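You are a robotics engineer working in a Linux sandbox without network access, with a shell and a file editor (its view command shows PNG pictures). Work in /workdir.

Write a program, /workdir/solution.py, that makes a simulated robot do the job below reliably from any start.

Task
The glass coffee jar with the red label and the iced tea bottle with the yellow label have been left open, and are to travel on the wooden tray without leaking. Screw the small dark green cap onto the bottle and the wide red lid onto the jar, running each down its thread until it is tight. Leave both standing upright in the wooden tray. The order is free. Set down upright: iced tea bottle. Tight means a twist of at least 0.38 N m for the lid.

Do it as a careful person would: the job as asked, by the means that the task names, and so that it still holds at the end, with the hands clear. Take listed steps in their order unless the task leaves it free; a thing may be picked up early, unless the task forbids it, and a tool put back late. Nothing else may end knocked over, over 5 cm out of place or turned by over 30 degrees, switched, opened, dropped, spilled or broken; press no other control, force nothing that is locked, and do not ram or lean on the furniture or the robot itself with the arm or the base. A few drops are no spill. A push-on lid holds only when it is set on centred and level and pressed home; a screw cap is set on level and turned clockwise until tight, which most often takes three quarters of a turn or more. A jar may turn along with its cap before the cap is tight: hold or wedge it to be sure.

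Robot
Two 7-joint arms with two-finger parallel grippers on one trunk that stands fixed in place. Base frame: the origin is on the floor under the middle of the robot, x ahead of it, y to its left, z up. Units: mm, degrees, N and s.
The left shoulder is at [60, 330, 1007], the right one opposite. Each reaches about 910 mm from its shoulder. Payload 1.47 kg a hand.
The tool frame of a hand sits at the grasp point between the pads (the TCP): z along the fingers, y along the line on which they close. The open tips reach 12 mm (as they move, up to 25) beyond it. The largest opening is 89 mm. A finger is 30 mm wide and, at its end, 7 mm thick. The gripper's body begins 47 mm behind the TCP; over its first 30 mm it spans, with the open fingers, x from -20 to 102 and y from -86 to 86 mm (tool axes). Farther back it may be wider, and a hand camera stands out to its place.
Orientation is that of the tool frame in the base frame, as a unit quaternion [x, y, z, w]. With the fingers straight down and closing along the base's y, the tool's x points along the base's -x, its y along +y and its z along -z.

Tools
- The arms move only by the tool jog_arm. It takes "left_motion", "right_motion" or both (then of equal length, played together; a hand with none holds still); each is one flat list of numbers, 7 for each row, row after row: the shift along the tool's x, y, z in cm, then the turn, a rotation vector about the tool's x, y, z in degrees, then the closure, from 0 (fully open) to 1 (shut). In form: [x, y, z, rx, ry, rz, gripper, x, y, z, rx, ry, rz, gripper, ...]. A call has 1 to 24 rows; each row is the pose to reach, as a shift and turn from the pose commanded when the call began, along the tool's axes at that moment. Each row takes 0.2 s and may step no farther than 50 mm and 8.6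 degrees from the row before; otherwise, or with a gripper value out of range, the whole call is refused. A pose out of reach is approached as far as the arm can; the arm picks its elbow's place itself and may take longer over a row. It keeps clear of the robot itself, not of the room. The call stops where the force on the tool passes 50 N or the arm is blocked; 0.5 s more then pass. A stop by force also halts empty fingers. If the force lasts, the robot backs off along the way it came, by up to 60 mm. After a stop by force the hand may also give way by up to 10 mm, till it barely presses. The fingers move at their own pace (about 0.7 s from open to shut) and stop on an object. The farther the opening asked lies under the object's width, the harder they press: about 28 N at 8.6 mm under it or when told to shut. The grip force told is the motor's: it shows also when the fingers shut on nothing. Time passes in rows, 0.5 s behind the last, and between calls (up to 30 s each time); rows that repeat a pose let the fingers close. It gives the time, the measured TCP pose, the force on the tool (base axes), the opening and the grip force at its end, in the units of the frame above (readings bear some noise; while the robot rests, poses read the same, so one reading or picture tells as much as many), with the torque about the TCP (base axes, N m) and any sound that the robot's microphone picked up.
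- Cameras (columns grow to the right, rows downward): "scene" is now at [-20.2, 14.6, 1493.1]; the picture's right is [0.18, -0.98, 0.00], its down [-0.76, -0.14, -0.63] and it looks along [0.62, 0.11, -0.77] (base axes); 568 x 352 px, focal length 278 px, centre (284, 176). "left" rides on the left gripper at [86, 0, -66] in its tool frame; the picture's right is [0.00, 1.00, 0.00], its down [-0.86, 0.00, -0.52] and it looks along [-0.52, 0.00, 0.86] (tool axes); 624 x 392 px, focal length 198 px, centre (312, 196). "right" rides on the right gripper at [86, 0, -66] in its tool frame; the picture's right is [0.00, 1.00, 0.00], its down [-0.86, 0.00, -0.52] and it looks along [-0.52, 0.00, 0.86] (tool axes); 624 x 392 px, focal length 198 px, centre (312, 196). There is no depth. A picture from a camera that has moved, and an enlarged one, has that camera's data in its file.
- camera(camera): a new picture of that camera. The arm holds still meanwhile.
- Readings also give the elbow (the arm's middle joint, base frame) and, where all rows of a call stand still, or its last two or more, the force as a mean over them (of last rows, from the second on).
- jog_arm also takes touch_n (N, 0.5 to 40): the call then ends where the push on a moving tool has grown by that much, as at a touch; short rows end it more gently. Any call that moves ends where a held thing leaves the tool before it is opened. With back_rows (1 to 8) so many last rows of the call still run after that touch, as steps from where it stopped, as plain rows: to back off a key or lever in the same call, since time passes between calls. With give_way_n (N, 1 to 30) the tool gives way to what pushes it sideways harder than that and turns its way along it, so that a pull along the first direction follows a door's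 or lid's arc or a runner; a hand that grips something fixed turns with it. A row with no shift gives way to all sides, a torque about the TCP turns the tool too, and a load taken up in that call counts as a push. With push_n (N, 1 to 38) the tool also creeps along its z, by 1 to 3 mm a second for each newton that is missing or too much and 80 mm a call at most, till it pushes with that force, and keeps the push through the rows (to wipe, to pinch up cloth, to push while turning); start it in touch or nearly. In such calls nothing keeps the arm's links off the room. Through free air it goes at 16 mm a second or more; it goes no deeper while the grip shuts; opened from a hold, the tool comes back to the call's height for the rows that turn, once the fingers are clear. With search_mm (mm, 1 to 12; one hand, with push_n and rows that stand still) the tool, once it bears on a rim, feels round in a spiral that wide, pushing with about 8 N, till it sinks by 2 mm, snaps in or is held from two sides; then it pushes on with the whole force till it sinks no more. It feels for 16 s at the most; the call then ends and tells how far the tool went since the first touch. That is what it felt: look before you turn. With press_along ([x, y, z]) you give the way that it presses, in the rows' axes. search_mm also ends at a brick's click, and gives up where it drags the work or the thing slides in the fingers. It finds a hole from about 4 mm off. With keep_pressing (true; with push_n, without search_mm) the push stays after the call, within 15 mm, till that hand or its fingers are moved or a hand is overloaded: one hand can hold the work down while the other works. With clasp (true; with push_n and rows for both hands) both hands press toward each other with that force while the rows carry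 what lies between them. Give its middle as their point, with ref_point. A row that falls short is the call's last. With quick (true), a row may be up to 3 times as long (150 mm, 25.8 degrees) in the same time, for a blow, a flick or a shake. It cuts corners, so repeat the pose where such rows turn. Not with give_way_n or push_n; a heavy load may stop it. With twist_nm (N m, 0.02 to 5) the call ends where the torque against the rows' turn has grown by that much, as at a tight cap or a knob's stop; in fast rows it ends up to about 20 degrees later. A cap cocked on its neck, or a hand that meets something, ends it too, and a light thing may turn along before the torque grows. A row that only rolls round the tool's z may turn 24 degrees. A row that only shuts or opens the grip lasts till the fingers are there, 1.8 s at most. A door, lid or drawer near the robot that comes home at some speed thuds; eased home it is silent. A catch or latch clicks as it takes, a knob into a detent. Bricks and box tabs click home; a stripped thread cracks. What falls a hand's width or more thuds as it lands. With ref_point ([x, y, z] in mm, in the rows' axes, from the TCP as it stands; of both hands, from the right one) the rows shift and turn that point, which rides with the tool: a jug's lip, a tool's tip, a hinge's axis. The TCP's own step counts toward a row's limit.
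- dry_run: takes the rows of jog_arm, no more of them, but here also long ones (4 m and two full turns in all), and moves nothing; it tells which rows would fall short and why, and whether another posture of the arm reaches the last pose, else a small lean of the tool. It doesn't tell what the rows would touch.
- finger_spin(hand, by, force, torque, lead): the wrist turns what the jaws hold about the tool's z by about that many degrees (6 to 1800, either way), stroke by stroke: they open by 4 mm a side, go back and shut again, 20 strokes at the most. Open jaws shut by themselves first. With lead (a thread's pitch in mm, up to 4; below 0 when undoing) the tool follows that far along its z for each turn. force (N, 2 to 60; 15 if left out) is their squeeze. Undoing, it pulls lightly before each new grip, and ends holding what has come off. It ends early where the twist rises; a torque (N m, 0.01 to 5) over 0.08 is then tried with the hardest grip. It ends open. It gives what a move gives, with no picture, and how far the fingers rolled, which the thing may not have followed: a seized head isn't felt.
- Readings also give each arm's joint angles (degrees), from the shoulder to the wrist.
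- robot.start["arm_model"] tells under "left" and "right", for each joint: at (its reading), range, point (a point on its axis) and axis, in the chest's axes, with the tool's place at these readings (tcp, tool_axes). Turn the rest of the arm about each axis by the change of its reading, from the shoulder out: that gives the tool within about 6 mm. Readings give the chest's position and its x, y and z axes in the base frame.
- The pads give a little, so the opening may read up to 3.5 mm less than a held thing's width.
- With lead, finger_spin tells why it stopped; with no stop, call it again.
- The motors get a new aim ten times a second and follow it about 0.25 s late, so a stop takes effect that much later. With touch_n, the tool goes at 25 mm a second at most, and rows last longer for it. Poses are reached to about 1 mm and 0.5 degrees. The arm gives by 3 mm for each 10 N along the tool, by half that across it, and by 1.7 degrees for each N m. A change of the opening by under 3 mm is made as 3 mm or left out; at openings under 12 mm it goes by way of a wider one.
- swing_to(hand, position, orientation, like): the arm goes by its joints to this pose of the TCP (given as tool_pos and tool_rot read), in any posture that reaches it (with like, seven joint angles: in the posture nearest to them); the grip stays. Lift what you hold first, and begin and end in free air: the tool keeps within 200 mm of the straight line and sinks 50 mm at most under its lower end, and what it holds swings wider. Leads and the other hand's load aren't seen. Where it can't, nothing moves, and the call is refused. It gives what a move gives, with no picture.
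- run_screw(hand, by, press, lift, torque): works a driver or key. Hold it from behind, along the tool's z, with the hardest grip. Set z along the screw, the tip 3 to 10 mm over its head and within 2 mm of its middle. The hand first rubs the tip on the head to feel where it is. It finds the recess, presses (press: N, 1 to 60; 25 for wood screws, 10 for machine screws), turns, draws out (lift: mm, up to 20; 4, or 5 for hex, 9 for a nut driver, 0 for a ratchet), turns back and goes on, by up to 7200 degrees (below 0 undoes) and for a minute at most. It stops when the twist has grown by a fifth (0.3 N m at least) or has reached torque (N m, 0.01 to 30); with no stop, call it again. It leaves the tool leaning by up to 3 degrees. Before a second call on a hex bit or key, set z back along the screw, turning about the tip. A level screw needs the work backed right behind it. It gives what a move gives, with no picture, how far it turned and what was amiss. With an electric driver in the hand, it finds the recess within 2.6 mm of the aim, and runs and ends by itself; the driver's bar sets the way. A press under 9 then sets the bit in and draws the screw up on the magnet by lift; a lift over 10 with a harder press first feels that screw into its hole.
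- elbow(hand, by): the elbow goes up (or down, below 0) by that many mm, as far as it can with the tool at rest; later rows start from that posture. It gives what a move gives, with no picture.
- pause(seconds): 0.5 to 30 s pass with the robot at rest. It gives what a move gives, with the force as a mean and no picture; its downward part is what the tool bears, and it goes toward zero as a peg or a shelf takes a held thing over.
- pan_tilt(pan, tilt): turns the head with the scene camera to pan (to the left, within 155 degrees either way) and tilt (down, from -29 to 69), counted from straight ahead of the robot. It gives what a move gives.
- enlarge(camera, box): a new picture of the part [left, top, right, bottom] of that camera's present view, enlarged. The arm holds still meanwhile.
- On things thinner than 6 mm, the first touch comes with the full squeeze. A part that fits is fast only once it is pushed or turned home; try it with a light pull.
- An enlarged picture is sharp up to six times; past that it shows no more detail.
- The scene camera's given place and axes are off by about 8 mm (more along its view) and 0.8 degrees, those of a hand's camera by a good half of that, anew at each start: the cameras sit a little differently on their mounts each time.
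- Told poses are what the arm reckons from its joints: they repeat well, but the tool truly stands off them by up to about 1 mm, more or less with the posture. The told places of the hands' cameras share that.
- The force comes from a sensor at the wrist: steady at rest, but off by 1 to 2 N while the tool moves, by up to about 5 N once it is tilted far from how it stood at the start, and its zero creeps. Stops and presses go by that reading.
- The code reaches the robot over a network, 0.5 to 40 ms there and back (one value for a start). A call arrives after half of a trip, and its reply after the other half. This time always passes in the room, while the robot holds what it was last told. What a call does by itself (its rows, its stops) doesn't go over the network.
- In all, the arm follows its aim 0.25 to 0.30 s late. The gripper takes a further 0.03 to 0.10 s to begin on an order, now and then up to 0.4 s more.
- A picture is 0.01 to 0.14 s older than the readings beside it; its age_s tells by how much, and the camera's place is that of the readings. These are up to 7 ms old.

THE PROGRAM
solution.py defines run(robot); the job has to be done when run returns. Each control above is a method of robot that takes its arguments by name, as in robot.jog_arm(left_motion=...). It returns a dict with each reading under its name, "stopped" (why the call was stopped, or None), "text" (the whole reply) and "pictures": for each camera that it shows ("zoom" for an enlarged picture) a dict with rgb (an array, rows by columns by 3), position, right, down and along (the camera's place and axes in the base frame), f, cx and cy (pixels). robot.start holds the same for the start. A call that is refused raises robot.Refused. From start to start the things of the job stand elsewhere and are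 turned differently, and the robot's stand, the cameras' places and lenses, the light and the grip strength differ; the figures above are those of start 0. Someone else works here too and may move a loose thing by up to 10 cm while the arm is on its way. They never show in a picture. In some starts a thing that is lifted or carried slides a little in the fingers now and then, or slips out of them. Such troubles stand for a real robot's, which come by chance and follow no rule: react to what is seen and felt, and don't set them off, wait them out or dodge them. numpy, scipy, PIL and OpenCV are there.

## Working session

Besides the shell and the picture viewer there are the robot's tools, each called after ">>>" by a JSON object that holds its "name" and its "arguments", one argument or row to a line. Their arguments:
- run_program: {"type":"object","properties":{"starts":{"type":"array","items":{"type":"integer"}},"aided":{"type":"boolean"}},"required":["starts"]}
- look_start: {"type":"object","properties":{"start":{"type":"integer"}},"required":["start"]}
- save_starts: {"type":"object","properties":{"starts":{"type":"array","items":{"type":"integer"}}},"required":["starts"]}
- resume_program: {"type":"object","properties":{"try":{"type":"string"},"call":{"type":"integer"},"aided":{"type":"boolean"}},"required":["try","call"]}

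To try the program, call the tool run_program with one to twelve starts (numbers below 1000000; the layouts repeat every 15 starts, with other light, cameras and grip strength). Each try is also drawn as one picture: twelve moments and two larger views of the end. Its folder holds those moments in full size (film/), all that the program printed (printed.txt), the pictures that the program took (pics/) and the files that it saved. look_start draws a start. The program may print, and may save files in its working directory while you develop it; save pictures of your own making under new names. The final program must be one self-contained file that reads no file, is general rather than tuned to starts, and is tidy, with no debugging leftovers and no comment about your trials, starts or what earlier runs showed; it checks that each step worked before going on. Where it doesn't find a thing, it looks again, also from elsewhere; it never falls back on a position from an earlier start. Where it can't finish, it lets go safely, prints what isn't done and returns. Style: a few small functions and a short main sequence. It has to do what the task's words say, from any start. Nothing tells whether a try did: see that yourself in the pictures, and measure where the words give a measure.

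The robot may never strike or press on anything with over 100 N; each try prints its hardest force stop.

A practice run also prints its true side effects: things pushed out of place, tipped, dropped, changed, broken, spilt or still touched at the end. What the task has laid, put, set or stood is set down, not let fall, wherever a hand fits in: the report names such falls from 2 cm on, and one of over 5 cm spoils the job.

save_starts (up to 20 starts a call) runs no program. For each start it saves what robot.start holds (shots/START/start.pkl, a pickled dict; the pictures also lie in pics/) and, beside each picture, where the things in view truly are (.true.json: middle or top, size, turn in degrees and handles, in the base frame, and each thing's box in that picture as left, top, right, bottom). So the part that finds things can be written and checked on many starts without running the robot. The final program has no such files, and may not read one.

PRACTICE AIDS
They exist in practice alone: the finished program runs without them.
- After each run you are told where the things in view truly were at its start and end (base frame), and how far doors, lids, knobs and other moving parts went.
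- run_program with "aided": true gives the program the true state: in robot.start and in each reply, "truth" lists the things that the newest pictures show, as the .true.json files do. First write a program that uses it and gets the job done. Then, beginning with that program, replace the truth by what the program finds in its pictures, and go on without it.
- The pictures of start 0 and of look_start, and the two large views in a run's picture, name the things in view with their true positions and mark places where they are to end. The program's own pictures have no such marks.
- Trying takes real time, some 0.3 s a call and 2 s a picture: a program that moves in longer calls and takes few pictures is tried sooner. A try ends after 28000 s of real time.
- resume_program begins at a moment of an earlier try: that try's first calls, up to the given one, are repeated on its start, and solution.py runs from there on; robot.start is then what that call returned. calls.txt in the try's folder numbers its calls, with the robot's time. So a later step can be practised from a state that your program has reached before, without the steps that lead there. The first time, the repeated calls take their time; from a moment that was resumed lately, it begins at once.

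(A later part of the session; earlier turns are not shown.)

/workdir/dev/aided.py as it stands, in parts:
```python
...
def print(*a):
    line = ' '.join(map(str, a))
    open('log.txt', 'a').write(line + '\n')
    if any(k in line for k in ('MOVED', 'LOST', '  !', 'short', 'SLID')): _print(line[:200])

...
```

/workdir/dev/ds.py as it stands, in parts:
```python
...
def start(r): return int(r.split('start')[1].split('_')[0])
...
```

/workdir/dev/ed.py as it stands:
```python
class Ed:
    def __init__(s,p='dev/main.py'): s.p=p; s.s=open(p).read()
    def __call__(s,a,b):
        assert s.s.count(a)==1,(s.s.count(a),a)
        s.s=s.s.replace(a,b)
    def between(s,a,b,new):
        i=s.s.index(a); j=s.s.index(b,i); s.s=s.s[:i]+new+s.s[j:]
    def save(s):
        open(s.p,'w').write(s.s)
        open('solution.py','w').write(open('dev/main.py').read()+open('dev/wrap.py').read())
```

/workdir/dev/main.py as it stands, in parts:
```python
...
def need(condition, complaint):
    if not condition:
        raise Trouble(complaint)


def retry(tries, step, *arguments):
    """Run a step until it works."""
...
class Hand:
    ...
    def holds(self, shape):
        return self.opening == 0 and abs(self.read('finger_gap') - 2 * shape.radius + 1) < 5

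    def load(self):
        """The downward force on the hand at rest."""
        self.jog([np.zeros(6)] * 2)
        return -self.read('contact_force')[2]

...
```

>>> {"name": "run_program", "arguments": {
  "starts": [165,166,167,168,169,170,171,172,173,174,175,176]
}}

```text
start 165: the program ran to its end; ended at 450 s after 310 calls; force stops 0; side effects: none; picture: runs/035_start165/film.png
truly, at the start (base frame, mm): iced tea bottle middle [549.0, -119.0, 1001.0], turned 117.0 degrees; coffee jar middle [544.0, 20.0, 981.0], turned 59.0 degrees; tray top [780.0, -50.0, 909.0], turned -90.0 degrees; lid middle [460.0, 170.0, 913.0], turned -90.0 degrees; lid middle [490.0, -270.0, 907.0], turned -90.0 degrees
truly, at the end (base frame, mm): iced tea bottle middle [710.0, -175.0, 1010.0], turned 107.0 degrees; coffee jar middle [696.0, -6.0, 990.0], turned 45.0 degrees; tray top [780.0, -50.0, 909.0], turned -90.0 degrees; lid middle [710.0, -175.0, 1108.0], turned 66.0 degrees
truly, parts that move: spray bottle trigger turns from 0 (shut) to 20 (open) degrees: -0 at the start, -0 to -0 on the way, -0 at the end
coffee jar: left arm: stopped in row 8 (left hand): the held thing left the tool; the commanded pose is now the measured one
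iced tea bottle: tight, in the tray
coffee jar: tight, in the tray

start 166: the program ran to its end; ended at 443 s after 292 calls; force stops 0; side effects: none; picture: runs/035_start166/film.png
truly, at the start (base frame, mm): iced tea bottle middle [520.0, -113.0, 1001.0], turned -158.0 degrees; coffee jar middle [502.0, 78.0, 981.0], turned -115.0 degrees; tray top [827.0, -73.0, 909.0], turned 6.0 degrees; lid middle [539.0, 220.0, 913.0], turned -90.0 degrees; lid middle [440.0, -220.0, 907.0], turned -90.0 degrees
truly, at the end (base frame, mm): iced tea bottle middle [708.0, -155.0, 1010.0], turned -169.0 degrees; coffee jar middle [719.0, -11.0, 990.0], turned -135.0 degrees; tray top [827.0, -73.0, 909.0], turned 6.0 degrees; lid middle [708.0, -155.0, 1108.0], turned 14.0 degrees; sponge middle [650.0, 360.0, 916.0]
truly, parts that move: spray bottle trigger turns from 0 (shut) to 20 (open) degrees: -0 at the start, -0 to -0 on the way, -0 at the end
iced tea bottle: tight, in the tray
coffee jar: tight, in the tray

start 167: the program ran to its end; ended at 471 s after 324 calls; force stops 0; side effects: none; picture: runs/035_start167/film.png
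truly, at the start (base frame, mm): iced tea bottle middle [407.0, -137.0, 1001.0], turned -142.0 degrees; coffee jar middle [393.0, 90.0, 981.0], turned 41.0 degrees; tray top [754.0, -10.0, 909.0], turned 112.0 degrees; lid middle [408.0, 220.0, 913.0], turned -90.0 degrees; lid middle [440.0, -220.0, 907.0], turned -90.0 degrees
truly, at the end (base frame, mm): iced tea bottle middle [734.0, -153.0, 1010.0], turned -158.0 degrees; coffee jar middle [690.0, -14.0, 990.0], turned 15.0 degrees; tray top [754.0, -10.0, 909.0], turned 112.0 degrees; sponge middle [650.0, 360.0, 916.0]; spray bottle trigger middle [800.0, 395.0, 1125.0], turned to -0.0 degrees (shut 0.0, open 20.0); lid middle [734.0, -153.0, 1108.0], turned 71.0 degrees
truly, parts that move: spray bottle trigger turns from 0 (shut) to 20 (open) degrees: -0 at the start, -0 to -0 on the way, -0 at the end
coffee jar: right arm: stopped in row 4 (right hand): the held thing left the tool; the commanded pose is now the measured one
iced tea bottle: tight, in the tray
coffee jar: tight, in the tray

start 168: the program ran to its end; ended at 419 s after 279 calls; force stops 0; side effects: none; picture: runs/035_start168/film.png
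truly, at the start (base frame, mm): iced tea bottle middle [431.0, -19.0, 1001.0], turned 23.0 degrees; coffee jar middle [572.0, 181.0, 981.0], turned 102.0 degrees; tray top [787.0, 50.0, 909.0], turned -90.0 degrees; lid middle [390.0, -170.0, 907.0], turned -90.0 degrees; lid middle [467.0, 270.0, 913.0], turned -90.0 degrees
truly, at the end (base frame, mm): iced tea bottle middle [718.0, -79.0, 1010.0], turned 4.0 degrees; coffee jar middle [732.0, 69.0, 990.0], turned 88.0 degrees; tray top [787.0, 50.0, 909.0], turned -90.0 degrees; sponge middle [600.0, 410.0, 916.0]
truly, parts that move: spray bottle trigger turns from 0 (shut) to 20 (open) degrees: -0 at the start, -0 to -0 on the way, -0 at the end
iced tea bottle: tight, in the tray
coffee jar: tight, in the tray

start 169: the program ran to its end; ended at 442 s after 292 calls; force stops 0; side effects: none; picture: runs/035_start169/film.png
truly, at the start (base frame, mm): iced tea bottle middle [463.0, -23.0, 1001.0], turned -148.0 degrees; coffee jar middle [549.0, 164.0, 981.0], turned -111.0 degrees; tray top [806.0, 38.0, 909.0], turned -93.0 degrees; lid middle [490.0, -220.0, 907.0], turned -90.0 degrees; lid middle [452.0, 220.0, 913.0], turned -90.0 degrees
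truly, at the end (base frame, mm): iced tea bottle middle [728.0, -85.0, 1010.0], turned -166.0 degrees; coffee jar middle [743.0, 54.0, 990.0], turned -130.0 degrees; tray top [806.0, 38.0, 909.0], turned -93.0 degrees; sponge middle [700.0, 360.0, 916.0]
truly, parts that move: spray bottle trigger turns from 0 (shut) to 20 (open) degrees: -0 at the start, -0 to -0 on the way, -0 at the end
iced tea bottle: tight, in the tray
coffee jar: tight, in the tray

start 170: the program ran to its end; ended at 411 s after 284 calls; force stops 0; side effects: none; picture: runs/035_start170/film.png
truly, at the start (base frame, mm): iced tea bottle middle [557.0, -110.0, 1001.0], turned -147.0 degrees; coffee jar middle [529.0, 20.0, 981.0], turned -174.0 degrees; tray top [817.0, -90.0, 909.0], turned -91.0 degrees; lid middle [440.0, -270.0, 907.0], turned -90.0 degrees; lid middle [543.0, 170.0, 913.0], turned -90.0 degrees
truly, at the end (base frame, mm): iced tea bottle middle [746.0, -220.0, 1010.0], turned -164.0 degrees; coffee jar middle [761.0, -58.0, 990.0], turned 170.0 degrees; tray top [817.0, -90.0, 909.0], turned -91.0 degrees; lid middle [746.0, -220.0, 1108.0], turned 20.0 degrees; sponge middle [650.0, 310.0, 916.0]
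truly, parts that move: spray bottle trigger turns from 0 (shut) to 20 (open) degrees: -0 at the start, -0 to -0 on the way, -0 at the end
iced tea bottle: tight, in the tray
coffee jar: tight, in the tray

start 171: the program ran to its end; ended at 431 s after 290 calls; force stops 0; side effects: none; picture: runs/035_start171/film.png
truly, at the start (base frame, mm): iced tea bottle middle [528.0, -80.0, 1001.0], turned 95.0 degrees; coffee jar middle [541.0, 41.0, 981.0], turned -170.0 degrees; tray top [798.0, 0.0, 909.0], turned -90.0 degrees; lid middle [478.0, 220.0, 913.0], turned -90.0 degrees; lid middle [440.0, -220.0, 907.0], turned -90.0 degrees
truly, at the end (base frame, mm): iced tea bottle middle [727.0, -130.0, 1010.0], turned 85.0 degrees; coffee jar middle [742.0, 38.0, 990.0], turned -178.0 degrees; tray top [798.0, 0.0, 909.0], turned -90.0 degrees; sponge middle [650.0, 360.0, 916.0]; lid middle [727.0, -130.0, 1108.0], turned 7.0 degrees
truly, parts that move: spray bottle trigger turns from 0 (shut) to 20 (open) degrees: -0 at the start, -0 to -0 on the way, -0 at the end
right arm: it found no way there; nothing moved; trying again
iced tea bottle: tight, in the tray
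coffee jar: tight, in the tray

start 172: the program ran to its end; ended at 441 s after 288 calls; force stops 0; side effects: none; picture: runs/035_start172/film.png
truly, at the start (base frame, mm): iced tea bottle middle [433.0, -85.0, 1001.0], turned 45.0 degrees; coffee jar middle [431.0, 145.0, 981.0], turned -3.0 degrees; tray top [793.0, -4.0, 909.0], turned 180.0 degrees; lid middle [440.0, -220.0, 907.0], turned -90.0 degrees; lid middle [440.0, 266.0, 913.0], turned -90.0 degrees
truly, at the end (base frame, mm): iced tea bottle middle [660.0, -78.0, 1010.0], turned 33.0 degrees; coffee jar middle [663.0, 66.0, 990.0], turned -18.0 degrees; tray top [793.0, -4.0, 909.0], turned 180.0 degrees; sponge middle [650.0, 360.0, 916.0]; lid middle [660.0, -78.0, 1108.0], turned 52.0 degrees; lid middle [663.0, 66.0, 1063.0], turned -31.0 degrees
truly, parts that move: spray bottle trigger turns from 0 (shut) to 20 (open) degrees: -0 at the start, -0 to -0 on the way, -0 at the end
iced tea bottle: tight, in the tray
coffee jar: tight, in the tray

start 173: the program ran to its end; ended at 469 s after 314 calls; force stops 0; side effects: none; picture: runs/035_start173/film.png
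truly, at the start (base frame, mm): iced tea bottle middle [528.0, -81.0, 1001.0], turned -159.0 degrees; coffee jar middle [440.0, 151.0, 981.0], turned -141.0 degrees; tray top [760.0, 41.0, 909.0], turned -90.0 degrees; lid middle [440.0, -220.0, 907.0], turned -90.0 degrees; lid middle [440.0, 261.0, 913.0], turned -90.0 degrees
truly, at the end (base frame, mm): iced tea bottle middle [695.0, -89.0, 1010.0], turned -168.0 degrees; coffee jar middle [701.0, 69.0, 990.0], turned -160.0 degrees; tray top [760.0, 41.0, 909.0], turned -90.0 degrees; sponge middle [650.0, 360.0, 916.0]; lid middle [695.0, -89.0, 1108.0], turned 10.0 degrees
truly, parts that move: spray bottle trigger turns from 0 (shut) to 20 (open) degrees: -0 at the start, -0 to -0 on the way, -0 at the end
coffee jar: right arm: stopped in row 4 (right hand): the held thing left the tool; the commanded pose is now the measured one
iced tea bottle: tight, in the tray
coffee jar: tight, in the tray

start 174: the program ran to its end; ended at 574 s after 391 calls; force stops 0; side effects: none; picture: runs/035_start174/film.png
truly, at the start (base frame, mm): iced tea bottle middle [370.0, -149.0, 1001.0], turned 47.0 degrees; coffee jar middle [443.0, -20.0, 981.0], turned 115.0 degrees; tray top [760.0, -92.0, 909.0], turned -90.0 degrees; lid middle [440.0, 128.0, 913.0], turned -90.0 degrees; lid middle [440.0, -270.0, 907.0], turned -90.0 degrees; sponge middle [650.0, 310.0, 916.0]
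truly, at the end (base frame, mm): iced tea bottle middle [691.0, -222.0, 1010.0], turned 26.0 degrees; coffee jar middle [692.0, -57.0, 990.0], turned 93.0 degrees; tray top [760.0, -92.0, 909.0], turned -90.0 degrees; lid middle [691.0, -222.0, 1108.0], turned 9.0 degrees; sponge middle [650.0, 310.0, 916.0]
truly, parts that move: spray bottle trigger turns from 0 (shut) to 20 (open) degrees: -0 at the start, -0 to -0 on the way, -0 at the end
right arm: stopped in row 1 (left hand): the held thing left the tool; the commanded pose is now the measured one; trying again
the red lid is not on the coffee jar; trying again
coffee jar: the red lid is not on the coffee jar
coffee jar: the red lid lay upside down
iced tea bottle: tight, in the tray
coffee jar: tight, in the tray

start 175: the program ran to its end; ended at 428 s after 283 calls; force stops 0; side effects: none; picture: runs/035_start175/film.png
truly, at the start (base frame, mm): iced tea bottle middle [479.0, -190.0, 1001.0], turned -16.0 degrees; coffee jar middle [463.0, 72.0, 981.0], turned -157.0 degrees; tray top [806.0, -114.0, 909.0], turned 18.0 degrees; lid middle [390.0, -270.0, 907.0], turned -90.0 degrees; lid middle [452.0, 170.0, 913.0], turned -90.0 degrees
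truly, at the end (base frame, mm): iced tea bottle middle [697.0, -222.0, 1010.0], turned -29.0 degrees; coffee jar middle [665.0, -84.0, 990.0], turned 180.0 degrees; tray top [806.0, -114.0, 909.0], turned 18.0 degrees; lid middle [697.0, -222.0, 1108.0], turned 134.0 degrees; sponge middle [600.0, 310.0, 916.0]; lid middle [665.0, -84.0, 1063.0], turned -56.0 degrees
truly, parts that move: spray bottle trigger turns from 0 (shut) to 20 (open) degrees: -0 at the start, -0 to -0 on the way, -0 at the end
iced tea bottle: tight, in the tray
coffee jar: tight, in the tray

start 176: the program ran to its end; ended at 425 s after 287 calls; force stops 0; side effects: none; picture: runs/035_start176/film.png
truly, at the start (base frame, mm): iced tea bottle middle [414.0, -124.0, 1001.0], turned 57.0 degrees; coffee jar middle [384.0, 34.0, 981.0], turned -19.0 degrees; tray top [736.0, -43.0, 909.0], turned -83.0 degrees; lid middle [454.0, 170.0, 913.0], turned -90.0 degrees; lid middle [390.0, -270.0, 907.0], turned -90.0 degrees; sponge middle [600.0, 310.0, 916.0]
truly, at the end (base frame, mm): iced tea bottle middle [680.0, -180.0, 1010.0], turned 39.0 degrees; coffee jar middle [662.0, -19.0, 990.0], turned -43.0 degrees; tray top [736.0, -43.0, 909.0], turned -83.0 degrees; lid middle [680.0, -180.0, 1108.0], turned -3.0 degrees; sponge middle [600.0, 310.0, 916.0]
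truly, parts that move: spray bottle trigger turns from 0 (shut) to 20 (open) degrees: -0 at the start, -0 to -0 on the way, -0 at the end
iced tea bottle: tight, in the tray
coffee jar: tight, in the tray
```

```bash
cd /workdir; cat dev/logstat.py | head -30; python dev/logstat.py 035 | cut -c1-220; cat dev/mont.py; ls runs/035_start165/film | tail -5
```

```text
import sys,glob,re,os,numpy as np,collections
Q=collections.defaultdict(list)
for pre in sys.argv[1:]:
  for r in sorted(glob.glob(f'/workdir/runs/{pre}*')):
    if not os.path.exists(r+'/log.txt'): continue
    sec=None; out=[]; strokes=0; srch=0; T=[]; z=None; grip=0; cam=None
    for l in open(r+'/log.txt'):
        if l.startswith('>>'):
            if sec=='seat_cap': out.append(f'seat {z-900:.1f}'+'S'*srch)
            if sec=='run_down': out.append(f'{strokes}str')
            if sec=='tighten': out.append(f'{len(T)}st T{max(T or [0]):.2f} z{z-900:.1f} |')
            sec=l.split()[1]; strokes=0; T=[]; srch=0
        elif l.startswith('!!'): out.append('['+l[3:60].strip()+']')
        elif 'picture' in l: cam=l.split()[3:5]
        elif l.startswith('#'):
            m=re.search(r'\[ *([-\d.]+) +([-\d.]+) +([-\d.]+) *\] F .* T ([-\d.]+) gap ([\d.]+) ([\d.]+)',l); z=float(m[3]); grip=max(grip,float(m[6]))
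            strokes+='twist_nm' in l; srch+='search_mm' in l
            if sec=='tighten' and re.search(r'jog . 3  ',l) and float(m[6])>5: T.append(float(m[4]))
            if re.search(r"\['",l): out.append('<'+l[l.index("['"):][:70].strip()+'>')
        elif 'FIND' in l and 'q=' in l:
            Q[' '.join(l.split()[1:3]),cam[0]=='scene'].append((float(re.search(r'q=([-\d.]+)',l)[1]),os.path.basename(r)))
    print(os.path.basename(r)[4:],f'g{grip:.0f}',' '.join(out)[:420])
for k,v in sorted(Q.items()): print(k,sorted(v)[:3])
start165 g29 seat 221.8S 4str 21st T0.53 z218.0 | [pick_cap Trouble('left arm: stopped in row 8 (left hand):] seat 163.9 4str 20st T0.64 z163.8 |
start166 g29 seat 221.7 4str 22st T0.58 z218.8 | seat 165.8S 4str 18st T0.60 z164.1 |
start167 g28 seat 221.3S 4str 22st T0.51 z218.1 | seat 165.5 4str 19st T0.59 z164.9 | [stow Trouble('right arm: stopped in row 4 (right hand): t] [carry_by_body Trouble('right arm: stopped in row 4 (right]
start168 g29 seat 221.6 4str 21st T0.50 z218.4 | seat 165.3S 4str 17st T0.60 z164.9 |
start169 g28 seat 227.5 4str 24st T0.63 z218.6 | seat 166.5 4str 19st T0.63 z163.9 |
start170 g29 seat 220.9 4str 22st T0.64 z218.1 | seat 165.9 4str 18st T0.62 z166.1 |
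start171 g24 seat 220.7S 4str 22st T0.68 z218.3 | [refused swing_to it found no way there; nothing moved] seat 166.1 4str 20st T0.63 z164.1 |
start172 g29 seat 220.8S 4str 21st T0.66 z218.6 | seat 165.7S 4str 16st T0.61 z166.3 |
start173 g27 seat 221.4 4str 22st T0.53 z218.3 | seat 160.4S 4str 17st T0.61 z163.5 | [stow Trouble('right arm: stopped in row 4 (right hand): t] [carry_by_body Trouble('right arm: stopped in row 4 (right]
start174 g28 seat 227.6S 4str 21st T0.48 z218.5 | [hold_vessel Trouble('right arm: stopped in row 1 (left ha] [bring_cap Trouble('the red lid is not on the coffee jar')] [bring_cap Trouble('the red lid is not on the coff
start175 g29 seat 220.7S 4str 19st T0.49 z218.3 | seat 161.7S 4str 17st T0.63 z163.4 |
start176 g29 seat 221.5 4str 24st T0.73 z219.0 | seat 153.3 4str 15st T0.60 z164.8 |
('coffee jar', False) [(0.22, '035_start168'), (0.23, '035_start165'), (0.25, '035_start170')]
('coffee jar', True) [(0.32, '035_start165'), (0.32, '035_start165'), (0.32, '035_start165')]
('green cap', False) [(0.37, '035_start167'), (0.4, '035_start165'), (0.41, '035_start170')]
('green cap', True) [(0.3, '035_start172'), (0.31, '035_start172'), (0.31, '035_start172')]
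('iced tea', False) [(0.41, '035_start165'), (0.41, '035_start166'), (0.42, '035_start171')]
('iced tea', True) [(0.62, '035_start176'), (0.62, '035_start176'), (0.65, '035_start167')]
('red lid', False) [(0.0, '035_start174'), (0.0, '035_start174'), (0.44, '035_start165')]
('red lid', True) [(0.4, '035_start168'), (0.4, '035_start175'), (0.4, '035_start175')]
import sys,pickle,numpy as np
from PIL import Image
out,cols=sys.argv[1],int(sys.argv[2]); sc=float(sys.argv[3])
ims=[]
for f in sys.argv[4:]:
    im=Image.fromarray(pickle.load(open(f,'rb'))['pic']['rgb']) if f.endswith('.pkl') else Image.open(f).convert('RGB')
    ims.append(im.resize((int(im.width*sc),int(im.height*sc)),Image.LANCZOS))
w=max(i.width for i in ims);h=max(i.height for i in ims)
M=Image.new('RGB',(w*cols,h*((len(ims)+cols-1)//cols)))
for i,im in enumerate(ims): M.paste(im,((i%cols)*w,(i//cols)*h))
M.save(out)
07_390s.png
08_390s.png
09_442s.png
10_444s.png
11_450s.png
```

```bash
cd /workdir; cat > dev/ends.py <<'E'
import sys,glob,os
from PIL import Image,ImageDraw
rs=sorted(glob.glob(f'/workdir/runs/{sys.argv[1]}_*'))
ims=[]
for r in rs:
    im=Image.open(sorted(glob.glob(r+'/film/*.png'))[-1]).convert('RGB'); w,h=im.size
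    c=im.crop((int(w*.34),int(h*.13),int(w*.74),int(h*.58))).resize((400,279),Image.LANCZOS)
    ImageDraw.Draw(c).text((4,4),os.path.basename(r),fill='yellow'); ims.append(c)
M=Image.new('RGB',(1600,279*((len(ims)+3)//4)))
for i,c in enumerate(ims): M.paste(c,((i%4)*400,(i//4)*279))
M.save(f'/workdir/dev/ends_{sys.argv[1]}.png')
E
python dev/ends.py 035
```

```text
(no output)
```

View /workdir/dev/ends_035.png

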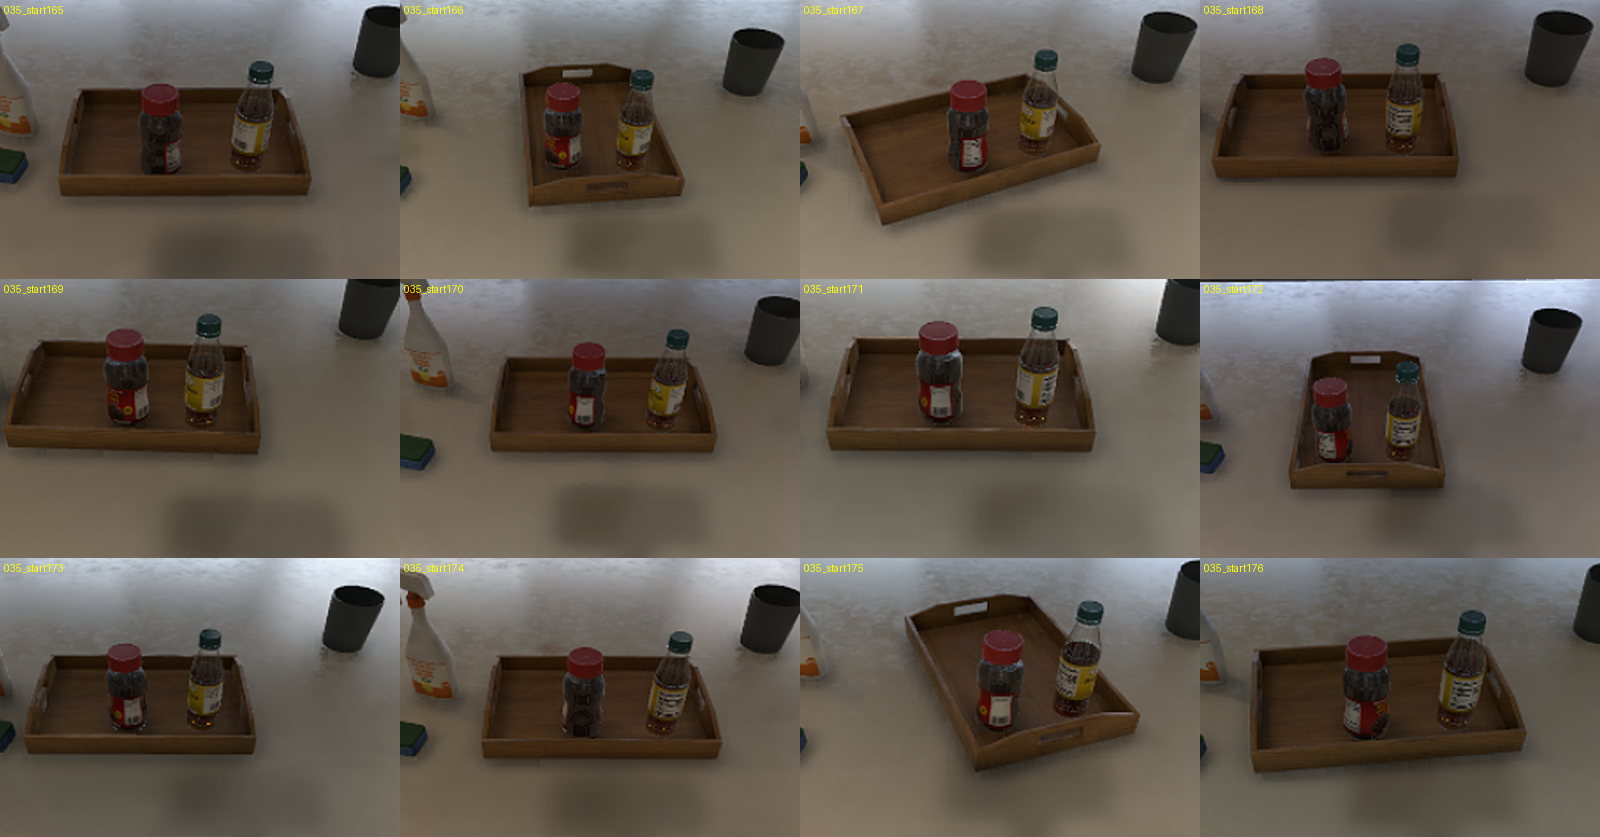

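```bash
cd /workdir; cp dev/main.py dev/main_v7.py; cat > /tmp/e3.py <<'E'
import sys; sys.path.insert(0,'dev')
from ed import Ed
e=Ed()
e('''    retry(3, hold_vessel, bench, job)
    azimuth = job.holder.azimuth + 40
''','''    retry(3, hold_vessel, bench, job)
    need(job.on_neck or job.top.holds(job.cap), f'the {job.cap.name} slipped out of the fingers')
    azimuth = job.holder.azimuth + 40
''')
e.save()
E
python /tmp/e3.py; awk 'length>100{print FILENAME": "FNR": "length}' dev/main.py
```

```text
(no output)
```

>>> {"name": "run_program", "arguments": {
  "starts": [177,178,179,180,181,182,183,184,185,186,187,188]
}}

```text
start 177: the program ran to its end; ended at 917 s after 511 calls; force stops 0; side effects: none; picture: runs/036_start177/film.png
truly, at the start (base frame, mm): iced tea bottle middle [408.0, -42.0, 1001.0], turned -116.0 degrees; coffee jar middle [525.0, 193.0, 981.0], turned -3.0 degrees; tray top [743.0, 92.0, 909.0], turned -92.0 degrees; lid middle [440.0, -170.0, 907.0], turned -90.0 degrees; lid middle [397.0, 270.0, 913.0], turned -90.0 degrees
truly, at the end (base frame, mm): iced tea bottle middle [408.0, -42.0, 1001.0], turned -116.0 degrees; coffee jar middle [671.0, 231.0, 990.0], turned 5.0 degrees; tray top [743.0, 92.0, 909.0], turned -92.0 degrees; lid middle [671.0, 231.0, 1063.0], turned 54.0 degrees; spray bottle trigger middle [789.0, 445.0, 1125.0], turned to -0.0 degrees (shut 0.0, open 20.0); sponge middle [650.0, 410.0, 916.0]
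truly, parts that move: spray bottle trigger turns from 0 (shut) to 20 (open) degrees: -0 at the start, -0 to -0 on the way, -0 at the end
iced tea bottle: right arm: stopped in row 5 (right hand): the held thing left the tool; the commanded pose is now the measured one
iced tea bottle: the green cap is not where it was
iced tea bottle: the green cap is not where it was
iced tea bottle: the green cap is not where it was
iced tea bottle: the green cap is not where it was
iced tea bottle: the green cap is not where it was
iced tea bottle: the green cap is not where it was
iced tea bottle: the green cap is not where it was
iced tea bottle: the green cap is not where it was
iced tea bottle: the green cap is not where it was
iced tea bottle: the green cap is not where it was
iced tea bottle: the green cap is not where it was
iced tea bottle: the green cap is not where it was
iced tea bottle: the green cap is not where it was
iced tea bottle: the green cap is not where it was
iced tea bottle: the green cap is not where it was
iced tea bottle: the green cap is not where it was
iced tea bottle: the green cap is not where it was
iced tea bottle: the green cap is not where it was
iced tea bottle: the green cap is not where it was
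iced tea bottle: the green cap is not where it was
iced tea bottle: the green cap is not where it was
iced tea bottle: the green cap is not where it was
iced tea bottle: the green cap is not where it was
iced tea bottle: the green cap is not where it was
iced tea bottle: the green cap is not where it was
iced tea bottle: the green cap is not where it was
iced tea bottle: the green cap is not where it was
iced tea bottle: the green cap is not where it was
iced tea bottle: the green cap is not where it was
iced tea bottle: the green cap is not where it was
iced tea bottle: the green cap is not where it was
iced tea bottle: NOT closed tight, NOT in the tray
coffee jar: tight, in the tray

start 178: the program ran to its end; ended at 416 s after 278 calls; force stops 0; side effects: none; picture: runs/036_start178/film.png
truly, at the start (base frame, mm): iced tea bottle middle [459.0, -60.0, 1001.0], turned -84.0 degrees; coffee jar middle [571.0, 132.0, 981.0], turned -119.0 degrees; tray top [823.0, 50.0, 909.0], turned -90.0 degrees; lid middle [440.0, -170.0, 907.0], turned -90.0 degrees; lid middle [503.0, 270.0, 913.0], turned -90.0 degrees
truly, at the end (base frame, mm): iced tea bottle middle [750.0, -86.0, 1010.0], turned -100.0 degrees; coffee jar middle [760.0, 44.0, 990.0], turned -140.0 degrees; tray top [823.0, 50.0, 909.0], turned -90.0 degrees; sponge middle [650.0, 410.0, 916.0]
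truly, parts that move: spray bottle trigger turns from 0 (shut) to 20 (open) degrees: -0 at the start, -0 to -0 on the way, -0 at the end
iced tea bottle: tight, in the tray
coffee jar: tight, in the tray

start 179: the program ran to its end; ended at 421 s after 288 calls; force stops 0; side effects: none; picture: runs/036_start179/film.png
truly, at the start (base frame, mm): iced tea bottle middle [372.0, -60.0, 1001.0], turned -165.0 degrees; coffee jar middle [420.0, 77.0, 981.0], turned -67.0 degrees; tray top [734.0, 25.0, 909.0], turned 3.0 degrees; lid middle [382.0, 220.0, 913.0], turned -90.0 degrees; lid middle [440.0, -220.0, 907.0], turned -90.0 degrees
truly, at the end (base frame, mm): iced tea bottle middle [611.0, -51.0, 1010.0], turned 180.0 degrees; coffee jar middle [616.0, 95.0, 990.0], turned -75.0 degrees; tray top [734.0, 25.0, 909.0], turned 4.0 degrees; spray bottle trigger middle [774.0, 395.0, 1125.0], turned to -0.0 degrees (shut 0.0, open 20.0); lid middle [616.0, 95.0, 1063.0], turned -28.0 degrees; lid middle [611.0, -51.0, 1108.0], turned 17.0 degrees; sponge middle [650.0, 360.0, 916.0]; spray bottle middle [762.0, 360.0, 1035.0], turned -110.0 degrees
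truly, parts that move: spray bottle trigger turns from 0 (shut) to 20 (open) degrees: -0 at the start, -0 to -0 on the way, -0 at the end
iced tea bottle: tight, in the tray
coffee jar: tight, in the tray

start 180: the program ran to its end; ended at 440 s after 292 calls; force stops 0; side effects: none; picture: runs/036_start180/film.png
truly, at the start (base frame, mm): iced tea bottle middle [549.0, -119.0, 1001.0], turned 117.0 degrees; coffee jar middle [544.0, 20.0, 981.0], turned 59.0 degrees; tray top [780.0, -50.0, 909.0], turned -90.0 degrees; lid middle [490.0, -270.0, 907.0], turned -90.0 degrees; lid middle [460.0, 170.0, 913.0], turned -90.0 degrees
truly, at the end (base frame, mm): iced tea bottle middle [710.0, -181.0, 1010.0], turned 107.0 degrees; coffee jar middle [718.0, -37.0, 990.0], turned 43.0 degrees; tray top [780.0, -50.0, 909.0], turned -90.0 degrees; lid middle [710.0, -181.0, 1108.0], turned -6.0 degrees
truly, parts that move: spray bottle trigger turns from 0 (shut) to 20 (open) degrees: -0 at the start, -0 to -0 on the way, -0 at the end
iced tea bottle: tight, in the tray
coffee jar: tight, in the tray

start 181: the program ran to its end; ended at 450 s after 297 calls; force stops 0; side effects: none; picture: runs/036_start181/film.png
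truly, at the start (base frame, mm): iced tea bottle middle [520.0, -113.0, 1001.0], turned -158.0 degrees; coffee jar middle [502.0, 78.0, 981.0], turned -115.0 degrees; tray top [827.0, -73.0, 909.0], turned 6.0 degrees; lid middle [440.0, -220.0, 907.0], turned -90.0 degrees
truly, at the end (base frame, mm): iced tea bottle middle [707.0, -155.0, 1010.0], turned -168.0 degrees; coffee jar middle [716.0, -21.0, 990.0], turned -135.0 degrees; tray top [827.0, -73.0, 909.0], turned 6.0 degrees; lid middle [707.0, -155.0, 1108.0], turned 15.0 degrees; sponge middle [650.0, 360.0, 916.0]
truly, parts that move: spray bottle trigger turns from 0 (shut) to 20 (open) degrees: -0 at the start, -0 to -0 on the way, -0 at the end
iced tea bottle: tight, in the tray
coffee jar: tight, in the tray

start 182: the program ran to its end; ended at 449 s after 294 calls; force stops 0; side effects: none; picture: runs/036_start182/film.png
truly, at the start (base frame, mm): iced tea bottle middle [407.0, -137.0, 1001.0], turned -142.0 degrees; coffee jar middle [393.0, 90.0, 981.0], turned 41.0 degrees; tray top [754.0, -10.0, 909.0], turned 112.0 degrees; lid middle [440.0, -220.0, 907.0], turned -90.0 degrees; lid middle [408.0, 220.0, 913.0], turned -90.0 degrees
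truly, at the end (base frame, mm): iced tea bottle middle [732.0, -155.0, 1010.0], turned -159.0 degrees; coffee jar middle [667.0, 0.0, 990.0], turned 8.0 degrees; tray top [754.0, -10.0, 909.0], turned 112.0 degrees; sponge middle [650.0, 360.0, 916.0]; spray bottle trigger middle [800.0, 395.0, 1125.0], turned to -0.0 degrees (shut 0.0, open 20.0); lid middle [732.0, -155.0, 1108.0], turned 75.0 degrees
truly, parts that move: spray bottle trigger turns from 0 (shut) to 20 (open) degrees: -0 at the start, -0 to -0 on the way, -0 at the end
iced tea bottle: tight, in the tray
coffee jar: tight, in the tray

start 183: the program ran to its end; ended at 439 s after 296 calls; force stops 0; side effects: none; picture: runs/036_start183/film.png
truly, at the start (base frame, mm): iced tea bottle middle [431.0, -19.0, 1001.0], turned 23.0 degrees; coffee jar middle [572.0, 181.0, 981.0], turned 102.0 degrees; tray top [787.0, 50.0, 909.0], turned -90.0 degrees; lid middle [390.0, -170.0, 907.0], turned -90.0 degrees; lid middle [467.0, 270.0, 913.0], turned -90.0 degrees
truly, at the end (base frame, mm): iced tea bottle middle [711.0, -83.0, 1010.0], turned 3.0 degrees; coffee jar middle [713.0, 94.0, 990.0], turned 90.0 degrees; tray top [787.0, 50.0, 909.0], turned -90.0 degrees; sponge middle [600.0, 410.0, 916.0]
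truly, parts that move: spray bottle trigger turns from 0 (shut) to 20 (open) degrees: -0 at the start, -0 to -0 on the way, -0 at the end
iced tea bottle: tight, in the tray
coffee jar: tight, in the tray

start 184: the program ran to its end; ended at 446 s after 302 calls; force stops 0; side effects: none; picture: runs/036_start184/film.png
truly, at the start (base frame, mm): iced tea bottle middle [463.0, -23.0, 1001.0], turned -148.0 degrees; coffee jar middle [549.0, 164.0, 981.0], turned -111.0 degrees; tray top [806.0, 38.0, 909.0], turned -93.0 degrees; lid middle [490.0, -220.0, 907.0], turned -90.0 degrees; lid middle [452.0, 220.0, 913.0], turned -90.0 degrees
truly, at the end (base frame, mm): iced tea bottle middle [730.0, -80.0, 1010.0], turned -167.0 degrees; coffee jar middle [743.0, 54.0, 990.0], turned -130.0 degrees; tray top [806.0, 38.0, 909.0], turned -93.0 degrees; sponge middle [700.0, 360.0, 916.0]
truly, parts that move: spray bottle trigger turns from 0 (shut) to 20 (open) degrees: -0 at the start, -0 to -0 on the way, -0 at the end
iced tea bottle: tight, in the tray
coffee jar: tight, in the tray

start 185: the program ran to its end; ended at 444 s after 303 calls; force stops 0; side effects: none; picture: runs/036_start185/film.png
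truly, at the start (base frame, mm): iced tea bottle middle [557.0, -110.0, 1001.0], turned -147.0 degrees; coffee jar middle [529.0, 20.0, 981.0], turned -174.0 degrees; tray top [817.0, -90.0, 909.0], turned -91.0 degrees; lid middle [543.0, 170.0, 913.0], turned -90.0 degrees; sponge middle [650.0, 310.0, 916.0]
truly, at the end (base frame, mm): iced tea bottle middle [745.0, -219.0, 1010.0], turned -164.0 degrees; coffee jar middle [749.0, -76.0, 990.0], turned 170.0 degrees; tray top [817.0, -90.0, 909.0], turned -91.0 degrees; lid middle [745.0, -219.0, 1108.0], turned 18.0 degrees; sponge middle [650.0, 310.0, 916.0]
truly, parts that move: spray bottle trigger turns from 0 (shut) to 20 (open) degrees: -0 at the start, -0 to -0 on the way, -0 at the end
iced tea bottle: tight, in the tray
coffee jar: tight, in the tray

start 186: the program ran to its end; ended at 437 s after 293 calls; force stops 0; side effects: none; picture: runs/036_start186/film.png
truly, at the start (base frame, mm): iced tea bottle middle [528.0, -80.0, 1001.0], turned 95.0 degrees; coffee jar middle [541.0, 41.0, 981.0], turned -170.0 degrees; tray top [798.0, 0.0, 909.0], turned -90.0 degrees; lid middle [478.0, 220.0, 913.0], turned -90.0 degrees; lid middle [440.0, -220.0, 907.0], turned -90.0 degrees
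truly, at the end (base frame, mm): iced tea bottle middle [725.0, -130.0, 1010.0], turned 83.0 degrees; coffee jar middle [722.0, 23.0, 990.0], turned -178.0 degrees; tray top [798.0, 0.0, 909.0], turned -90.0 degrees; sponge middle [650.0, 360.0, 916.0]; lid middle [725.0, -130.0, 1108.0], turned 14.0 degrees
truly, parts that move: spray bottle trigger turns from 0 (shut) to 20 (open) degrees: -0 at the start, -0 to -0 on the way, -0 at the end
iced tea bottle: tight, in the tray
coffee jar: tight, in the tray

start 187: the program ran to its end; ended at 583 s after 376 calls; force stops 0; side effects: none; picture: runs/036_start187/film.png
truly, at the start (base frame, mm): iced tea bottle middle [433.0, -85.0, 1001.0], turned 45.0 degrees; coffee jar middle [431.0, 145.0, 981.0], turned -3.0 degrees; tray top [793.0, -4.0, 909.0], turned 180.0 degrees; lid middle [440.0, -220.0, 907.0], turned -90.0 degrees; lid middle [440.0, 266.0, 913.0], turned -90.0 degrees
truly, at the end (base frame, mm): iced tea bottle middle [660.0, -73.0, 1010.0], turned 33.0 degrees; coffee jar middle [663.0, 62.0, 990.0], turned -22.0 degrees; tray top [793.0, -4.0, 909.0], turned 180.0 degrees; sponge middle [650.0, 360.0, 916.0]; lid middle [660.0, -73.0, 1108.0], turned -75.0 degrees
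truly, parts that move: spray bottle trigger turns from 0 (shut) to 20 (open) degrees: -0 at the start, -0 to -0 on the way, -0 at the end
iced tea bottle: right arm: stopped in row 6 (right hand): the held thing left the tool; the commanded pose is now the measured one
iced tea bottle: right arm: stopped in row 10 (right hand): the held thing left the tool; the commanded pose is now the measured one
iced tea bottle: the green cap lay upside down
iced tea bottle: tight, in the tray
coffee jar: tight, in the tray

start 188: the program ran to its end; ended at 444 s after 294 calls; force stops 0; side effects: none; picture: runs/036_start188/film.png
truly, at the start (base frame, mm): iced tea bottle middle [528.0, -81.0, 1001.0], turned -159.0 degrees; coffee jar middle [440.0, 151.0, 981.0], turned -140.0 degrees; tray top [760.0, 41.0, 909.0], turned -90.0 degrees; lid middle [440.0, -220.0, 907.0], turned -90.0 degrees
truly, at the end (base frame, mm): iced tea bottle middle [683.0, -88.0, 1010.0], turned -169.0 degrees; coffee jar middle [677.0, 104.0, 990.0], turned -163.0 degrees; tray top [760.0, 41.0, 909.0], turned -90.0 degrees; sponge middle [650.0, 360.0, 916.0]; lid middle [683.0, -88.0, 1108.0], turned 30.0 degrees; lid middle [677.0, 104.0, 1063.0], turned -44.0 degrees
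truly, parts that move: spray bottle trigger turns from 0 (shut) to 20 (open) degrees: -0 at the start, -0 to -0 on the way, -0 at the end
right arm: it found no way there; nothing moved; trying again
iced tea bottle: tight, in the tray
coffee jar: tight, in the tray
```

```bash
cd /workdir; awk '/left the tool/{c++} c>=1' runs/036_start177/log.txt | head -34 | cut -c1-150; grep -B4 -m1 "left the tool" runs/036_start177/log.txt | cut -c1-150; ls runs/036_start177/*.pkl | head -14; cd runs/036_start177; python ../../dev/mont.py /tmp/m.png 2 1.3 $(ls d00[6-9]*.pkl)
```

```text
!! pick_cap Trouble('right arm: stopped in row 5 (right hand): the held thing left the tool; the commanded pose is now the measured one')
>> clear_up
#31 t=49.5 jog r 1  [ 458.9 -273.9 1170.5] F [0.2 0.  0. ] T -0.01 gap 64.9 0.1  q [11, -12, -2, 96, 0, 96, -21] 
#32 t=50.3 jog r 1  [ 458.9 -273.9 1190.2] F [0.3 0.1 0.2] T -0.01 gap 64.9 0.1  q [11, -10, -2, 91, 0, 99, -21] 
#33 t=52.1 jog r 6  [ 399.6 -379.3 1250.2] F [-0.4  0.  -0.2] T 0.0 gap 64.9 0.1  q [3, -41, -10, 115, 2, 77, -17] 
#34 t=52.8 swi r 0 {'hand': 'right'} [ 399.7 -380.4 1249.4] F [-0.4 -0.2  0.2] T 0.0 gap 64.9 0.1  q [3, -41, -10, 115, 2, 77, -17] 
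>> pick_cap
#35 picture d006 scene survey
   FIND green cap [ 633.4 -155.   900. ] q=0.50  
   TRAY (array([755., 105., 909.]), 87)
   FIND iced tea bottle [411.7 -37.9 900. ] q=0.76  
   FIND coffee jar [532.2 201.2 900. ] q=0.35  
#36 t=54.4 jog r 1  [ 399.7 -380.3 1249.5] F [-0.3 -0.3  0.1] T 0.01 gap 64.9 0.0  q [3, -41, -10, 115, 2, 77, -17] 
#37 t=58.4 jog r 13  [ 603.8 -165.2 1172.8] F [-0.2 -0.1 -0.1] T -0.01 gap 64.9 0.1  q [20, 30, -8, 41, 4, 109, -72] 
#38 picture d007 right approach_cap
   FIND green cap [ 624.7 -159.9  900. ] q=0.39  shift [-8.8 -4.9  0. ]
#39 t=60.1 jog r 1  [ 603.8 -165.4 1169.2] F [-0.2 -0.1  0.2] T 0.0 gap 64.9 0.0  q [21, 29, -8, 43, 4, 108, -72] 
#40 t=68.6 jog r 21 {'touch_n': 6} [ 624.  -161.4  969.8] F [-0.2  0.1  0.4] T 0.0 gap 64.9 0.1  q [21, 23, -6, 86, 3, 71, -72] 
#41 picture d008 right approach_cap
   FIND green cap [ 622.  -169.3  900. ] q=0.05 REJECTED shift [-2.6 -9.4  0. ]
!! pick_cap Trouble('the green cap is not where it was')
>> clear_up
#42 t=69.5 jog r 1  [ 624.  -161.4  970.8] F [-0.3  0.1  0.3] T 0.0 gap 64.9 0.1  q [21, 23, -6, 86, 3, 71, -72] 
#43 t=71.2 jog r 6  [ 588.3 -171.4 1189.3] F [ 0.1  0.2 -0.3] T -0.01 gap 64.9 0.1  q [19, 28, -5, 41, 2, 111, -71] 
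#44 t=74.3 jog r 13  [ 398.9 -378.5 1249.8] F [ 0.  -0.1 -0.2] T 0.02 gap 64.9 0.0  q [3, -42, -10, 115, 1, 77, -16] 
#45 t=75.1 swi r 0 {'hand': 'right'} [ 400.3 -380.  1249.8] F [-0.4 -0.3  0.1] T 0.02 gap 64.9 0.0  q [3, -41, -10, 115, 1, 77, -16] 
>> pick_cap
#46 picture d009 scene survey
   FIND green cap [ 632.8 -155.7  900. ] q=0.51  
   TRAY (array([755., 105., 909.]), 87)
   FIND iced tea bottle [411.7 -37.9 900. ] q=0.77  
   FIND coffee jar [532.2 201.2 900. ] q=0.36  
#47 t=76.6 jog r 1  [ 400.3 -380.  1249.8] F [-0.5 -0.2  0.2] T 0.01 gap 64.9 0.0  q [3, -41, -10, 115, 1, 77, -16] 
#48 t=79.9 jog r 13  [ 602.3 -164.6 1169.6] F [-0.1 -0.3 -0.2] T -0.02 gap 64.9 0.0  q [21, 30, -8, 42, 4, 109, -72] 
#27 t=43.0 jog r 1  [ 440.2 -170.6  926.9] F [-0.1  0.1  0.2] T -0.01 gap 64.9 0.0  q [18, -8, 4, 133, 0, 55, -30] 
#28 t=44.7 jog r 1  [ 440.2 -170.6  926.9] F [0.  0.3 0.2] T 0.0 gap 40.3 20.8  q [18, -8, 4, 133, 0, 55, -30] 
#29 t=46.7 jog r 7  [ 441.1 -171.9 1169.2] F [ 0.2 -0.1 -0.1] T 0.0 gap 40.3 20.5  q [18, -9, 4, 93, 1, 96, -31] 
#30 t=48.0 jog r 9  [ 458.9 -273.6 1170.7] F [ 0.1  0.2 -0.1] T 0.0 gap 0.0 16.9  q [11, -12, -2, 96, 0, 96, -21] STOP
!! pick_cap Trouble('right arm: stopped in row 5 (right hand): the held thing left the tool; the commanded pose is now the measured one')
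runs/036_start177/d001_calibrate.pkl
runs/036_start177/d002_calibrate.pkl
runs/036_start177/d003_survey.pkl
runs/036_start177/d004_approach_cap.pkl
runs/036_start177/d005_approach_cap.pkl
runs/036_start177/d006_survey.pkl
runs/036_start177/d007_approach_cap.pkl
runs/036_start177/d008_approach_cap.pkl
runs/036_start177/d009_survey.pkl
runs/036_start177/d010_approach_cap.pkl
runs/036_start177/d011_approach_cap.pkl
runs/036_start177/d012_survey.pkl
runs/036_start177/d013_approach_cap.pkl
runs/036_start177/d014_approach_cap.pkl
```

View /tmp/m.png

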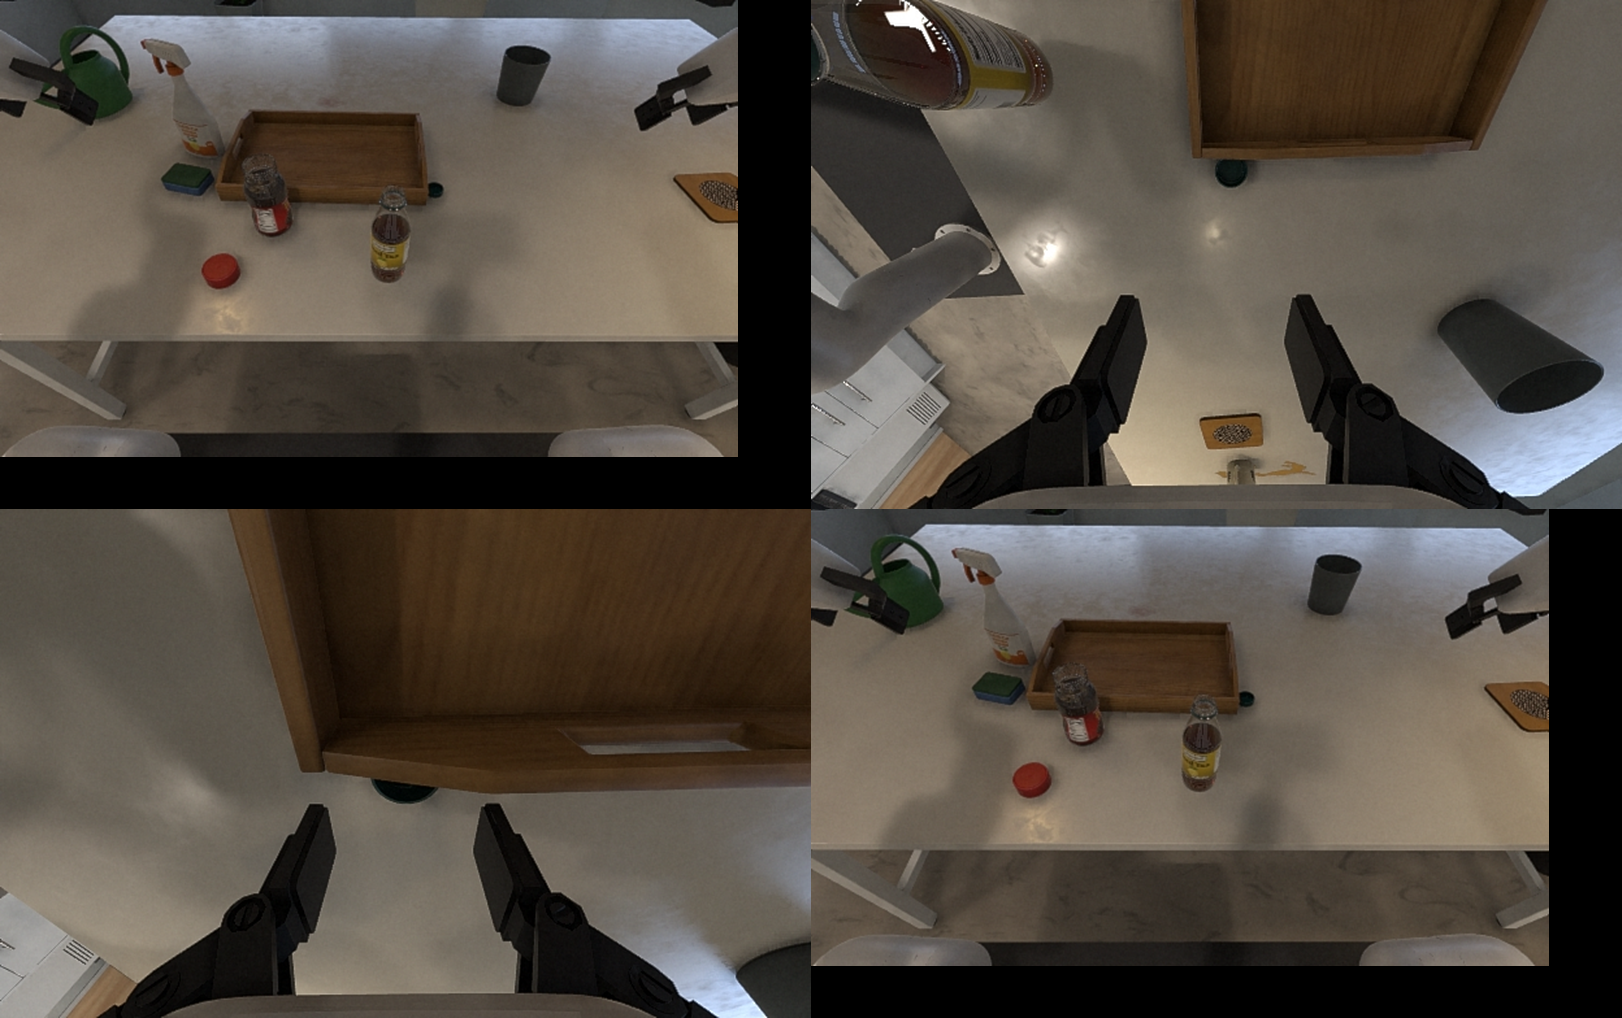

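```bash
cd /workdir; python - <<'E'
import pickle
s=pickle.load(open('shots/0/start.pkl','rb'))
for h in 'left','right':
    m=s['arm_model'][h]; print(h,[j['range'] for j in m['joints']] if 'joints' in m else m.keys())
E
sed -n 28,38p runs/036_start177/calls.txt | cut -c1-100; grep -n "discs = (0, 20" -A14 dev/main.py
```

```text
left dict_keys(['at', 'range', 'point', 'axis', 'slides', 'tcp', 'tool_axes'])
right dict_keys(['at', 'range', 'point', 'axis', 'slides', 'tcp', 'tool_axes'])
28 44.7 s jog_arm
29 46.7 s jog_arm
30 48.0 s jog_arm
31 49.5 s jog_arm
32 50.3 s jog_arm
33 52.1 s jog_arm
34 52.8 s swing_to
35 52.8 s camera
36 54.4 s jog_arm
37 58.4 s jog_arm
38 58.4 s camera
660:    discs = (0, 20, 36), (0, job.opening / 2 + 30, 12), (60, 0, 10), (95, 0, 18)
661-    foot, vessels, tray = bench.locate_cap(job)
662-    obstacles, straight = vessels + walls(tray), hand.bearing(foot)
663-    for shape, place in vessels:
664-        if passing(hand.over(foot), foot[None], [(shape, place)])[0] < 45:
665-            if shape is not job.vessel:
666-                raise Stuck(f'the {shape.name} stands in the way of the {cap.name}')
667-            make_room(bench, job, foot, [o for o in obstacles if o[0] is not shape])
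668-            raise Trouble(f'the {cap.name} lay against the {shape.name}')
669-    azimuth = max(straight + np.arange(-150, 151, 10),
670-                  key=lambda a: min(room(discs, foot, a, obstacles), 45) - .03 * abs(a - straight))
671-    hand.grip(job.opening)
672-    foot, wrong_way_up = approach_cap(job, foot, azimuth)
673-    take_cap(job, foot, azimuth)
674-    if wrong_way_up:
```

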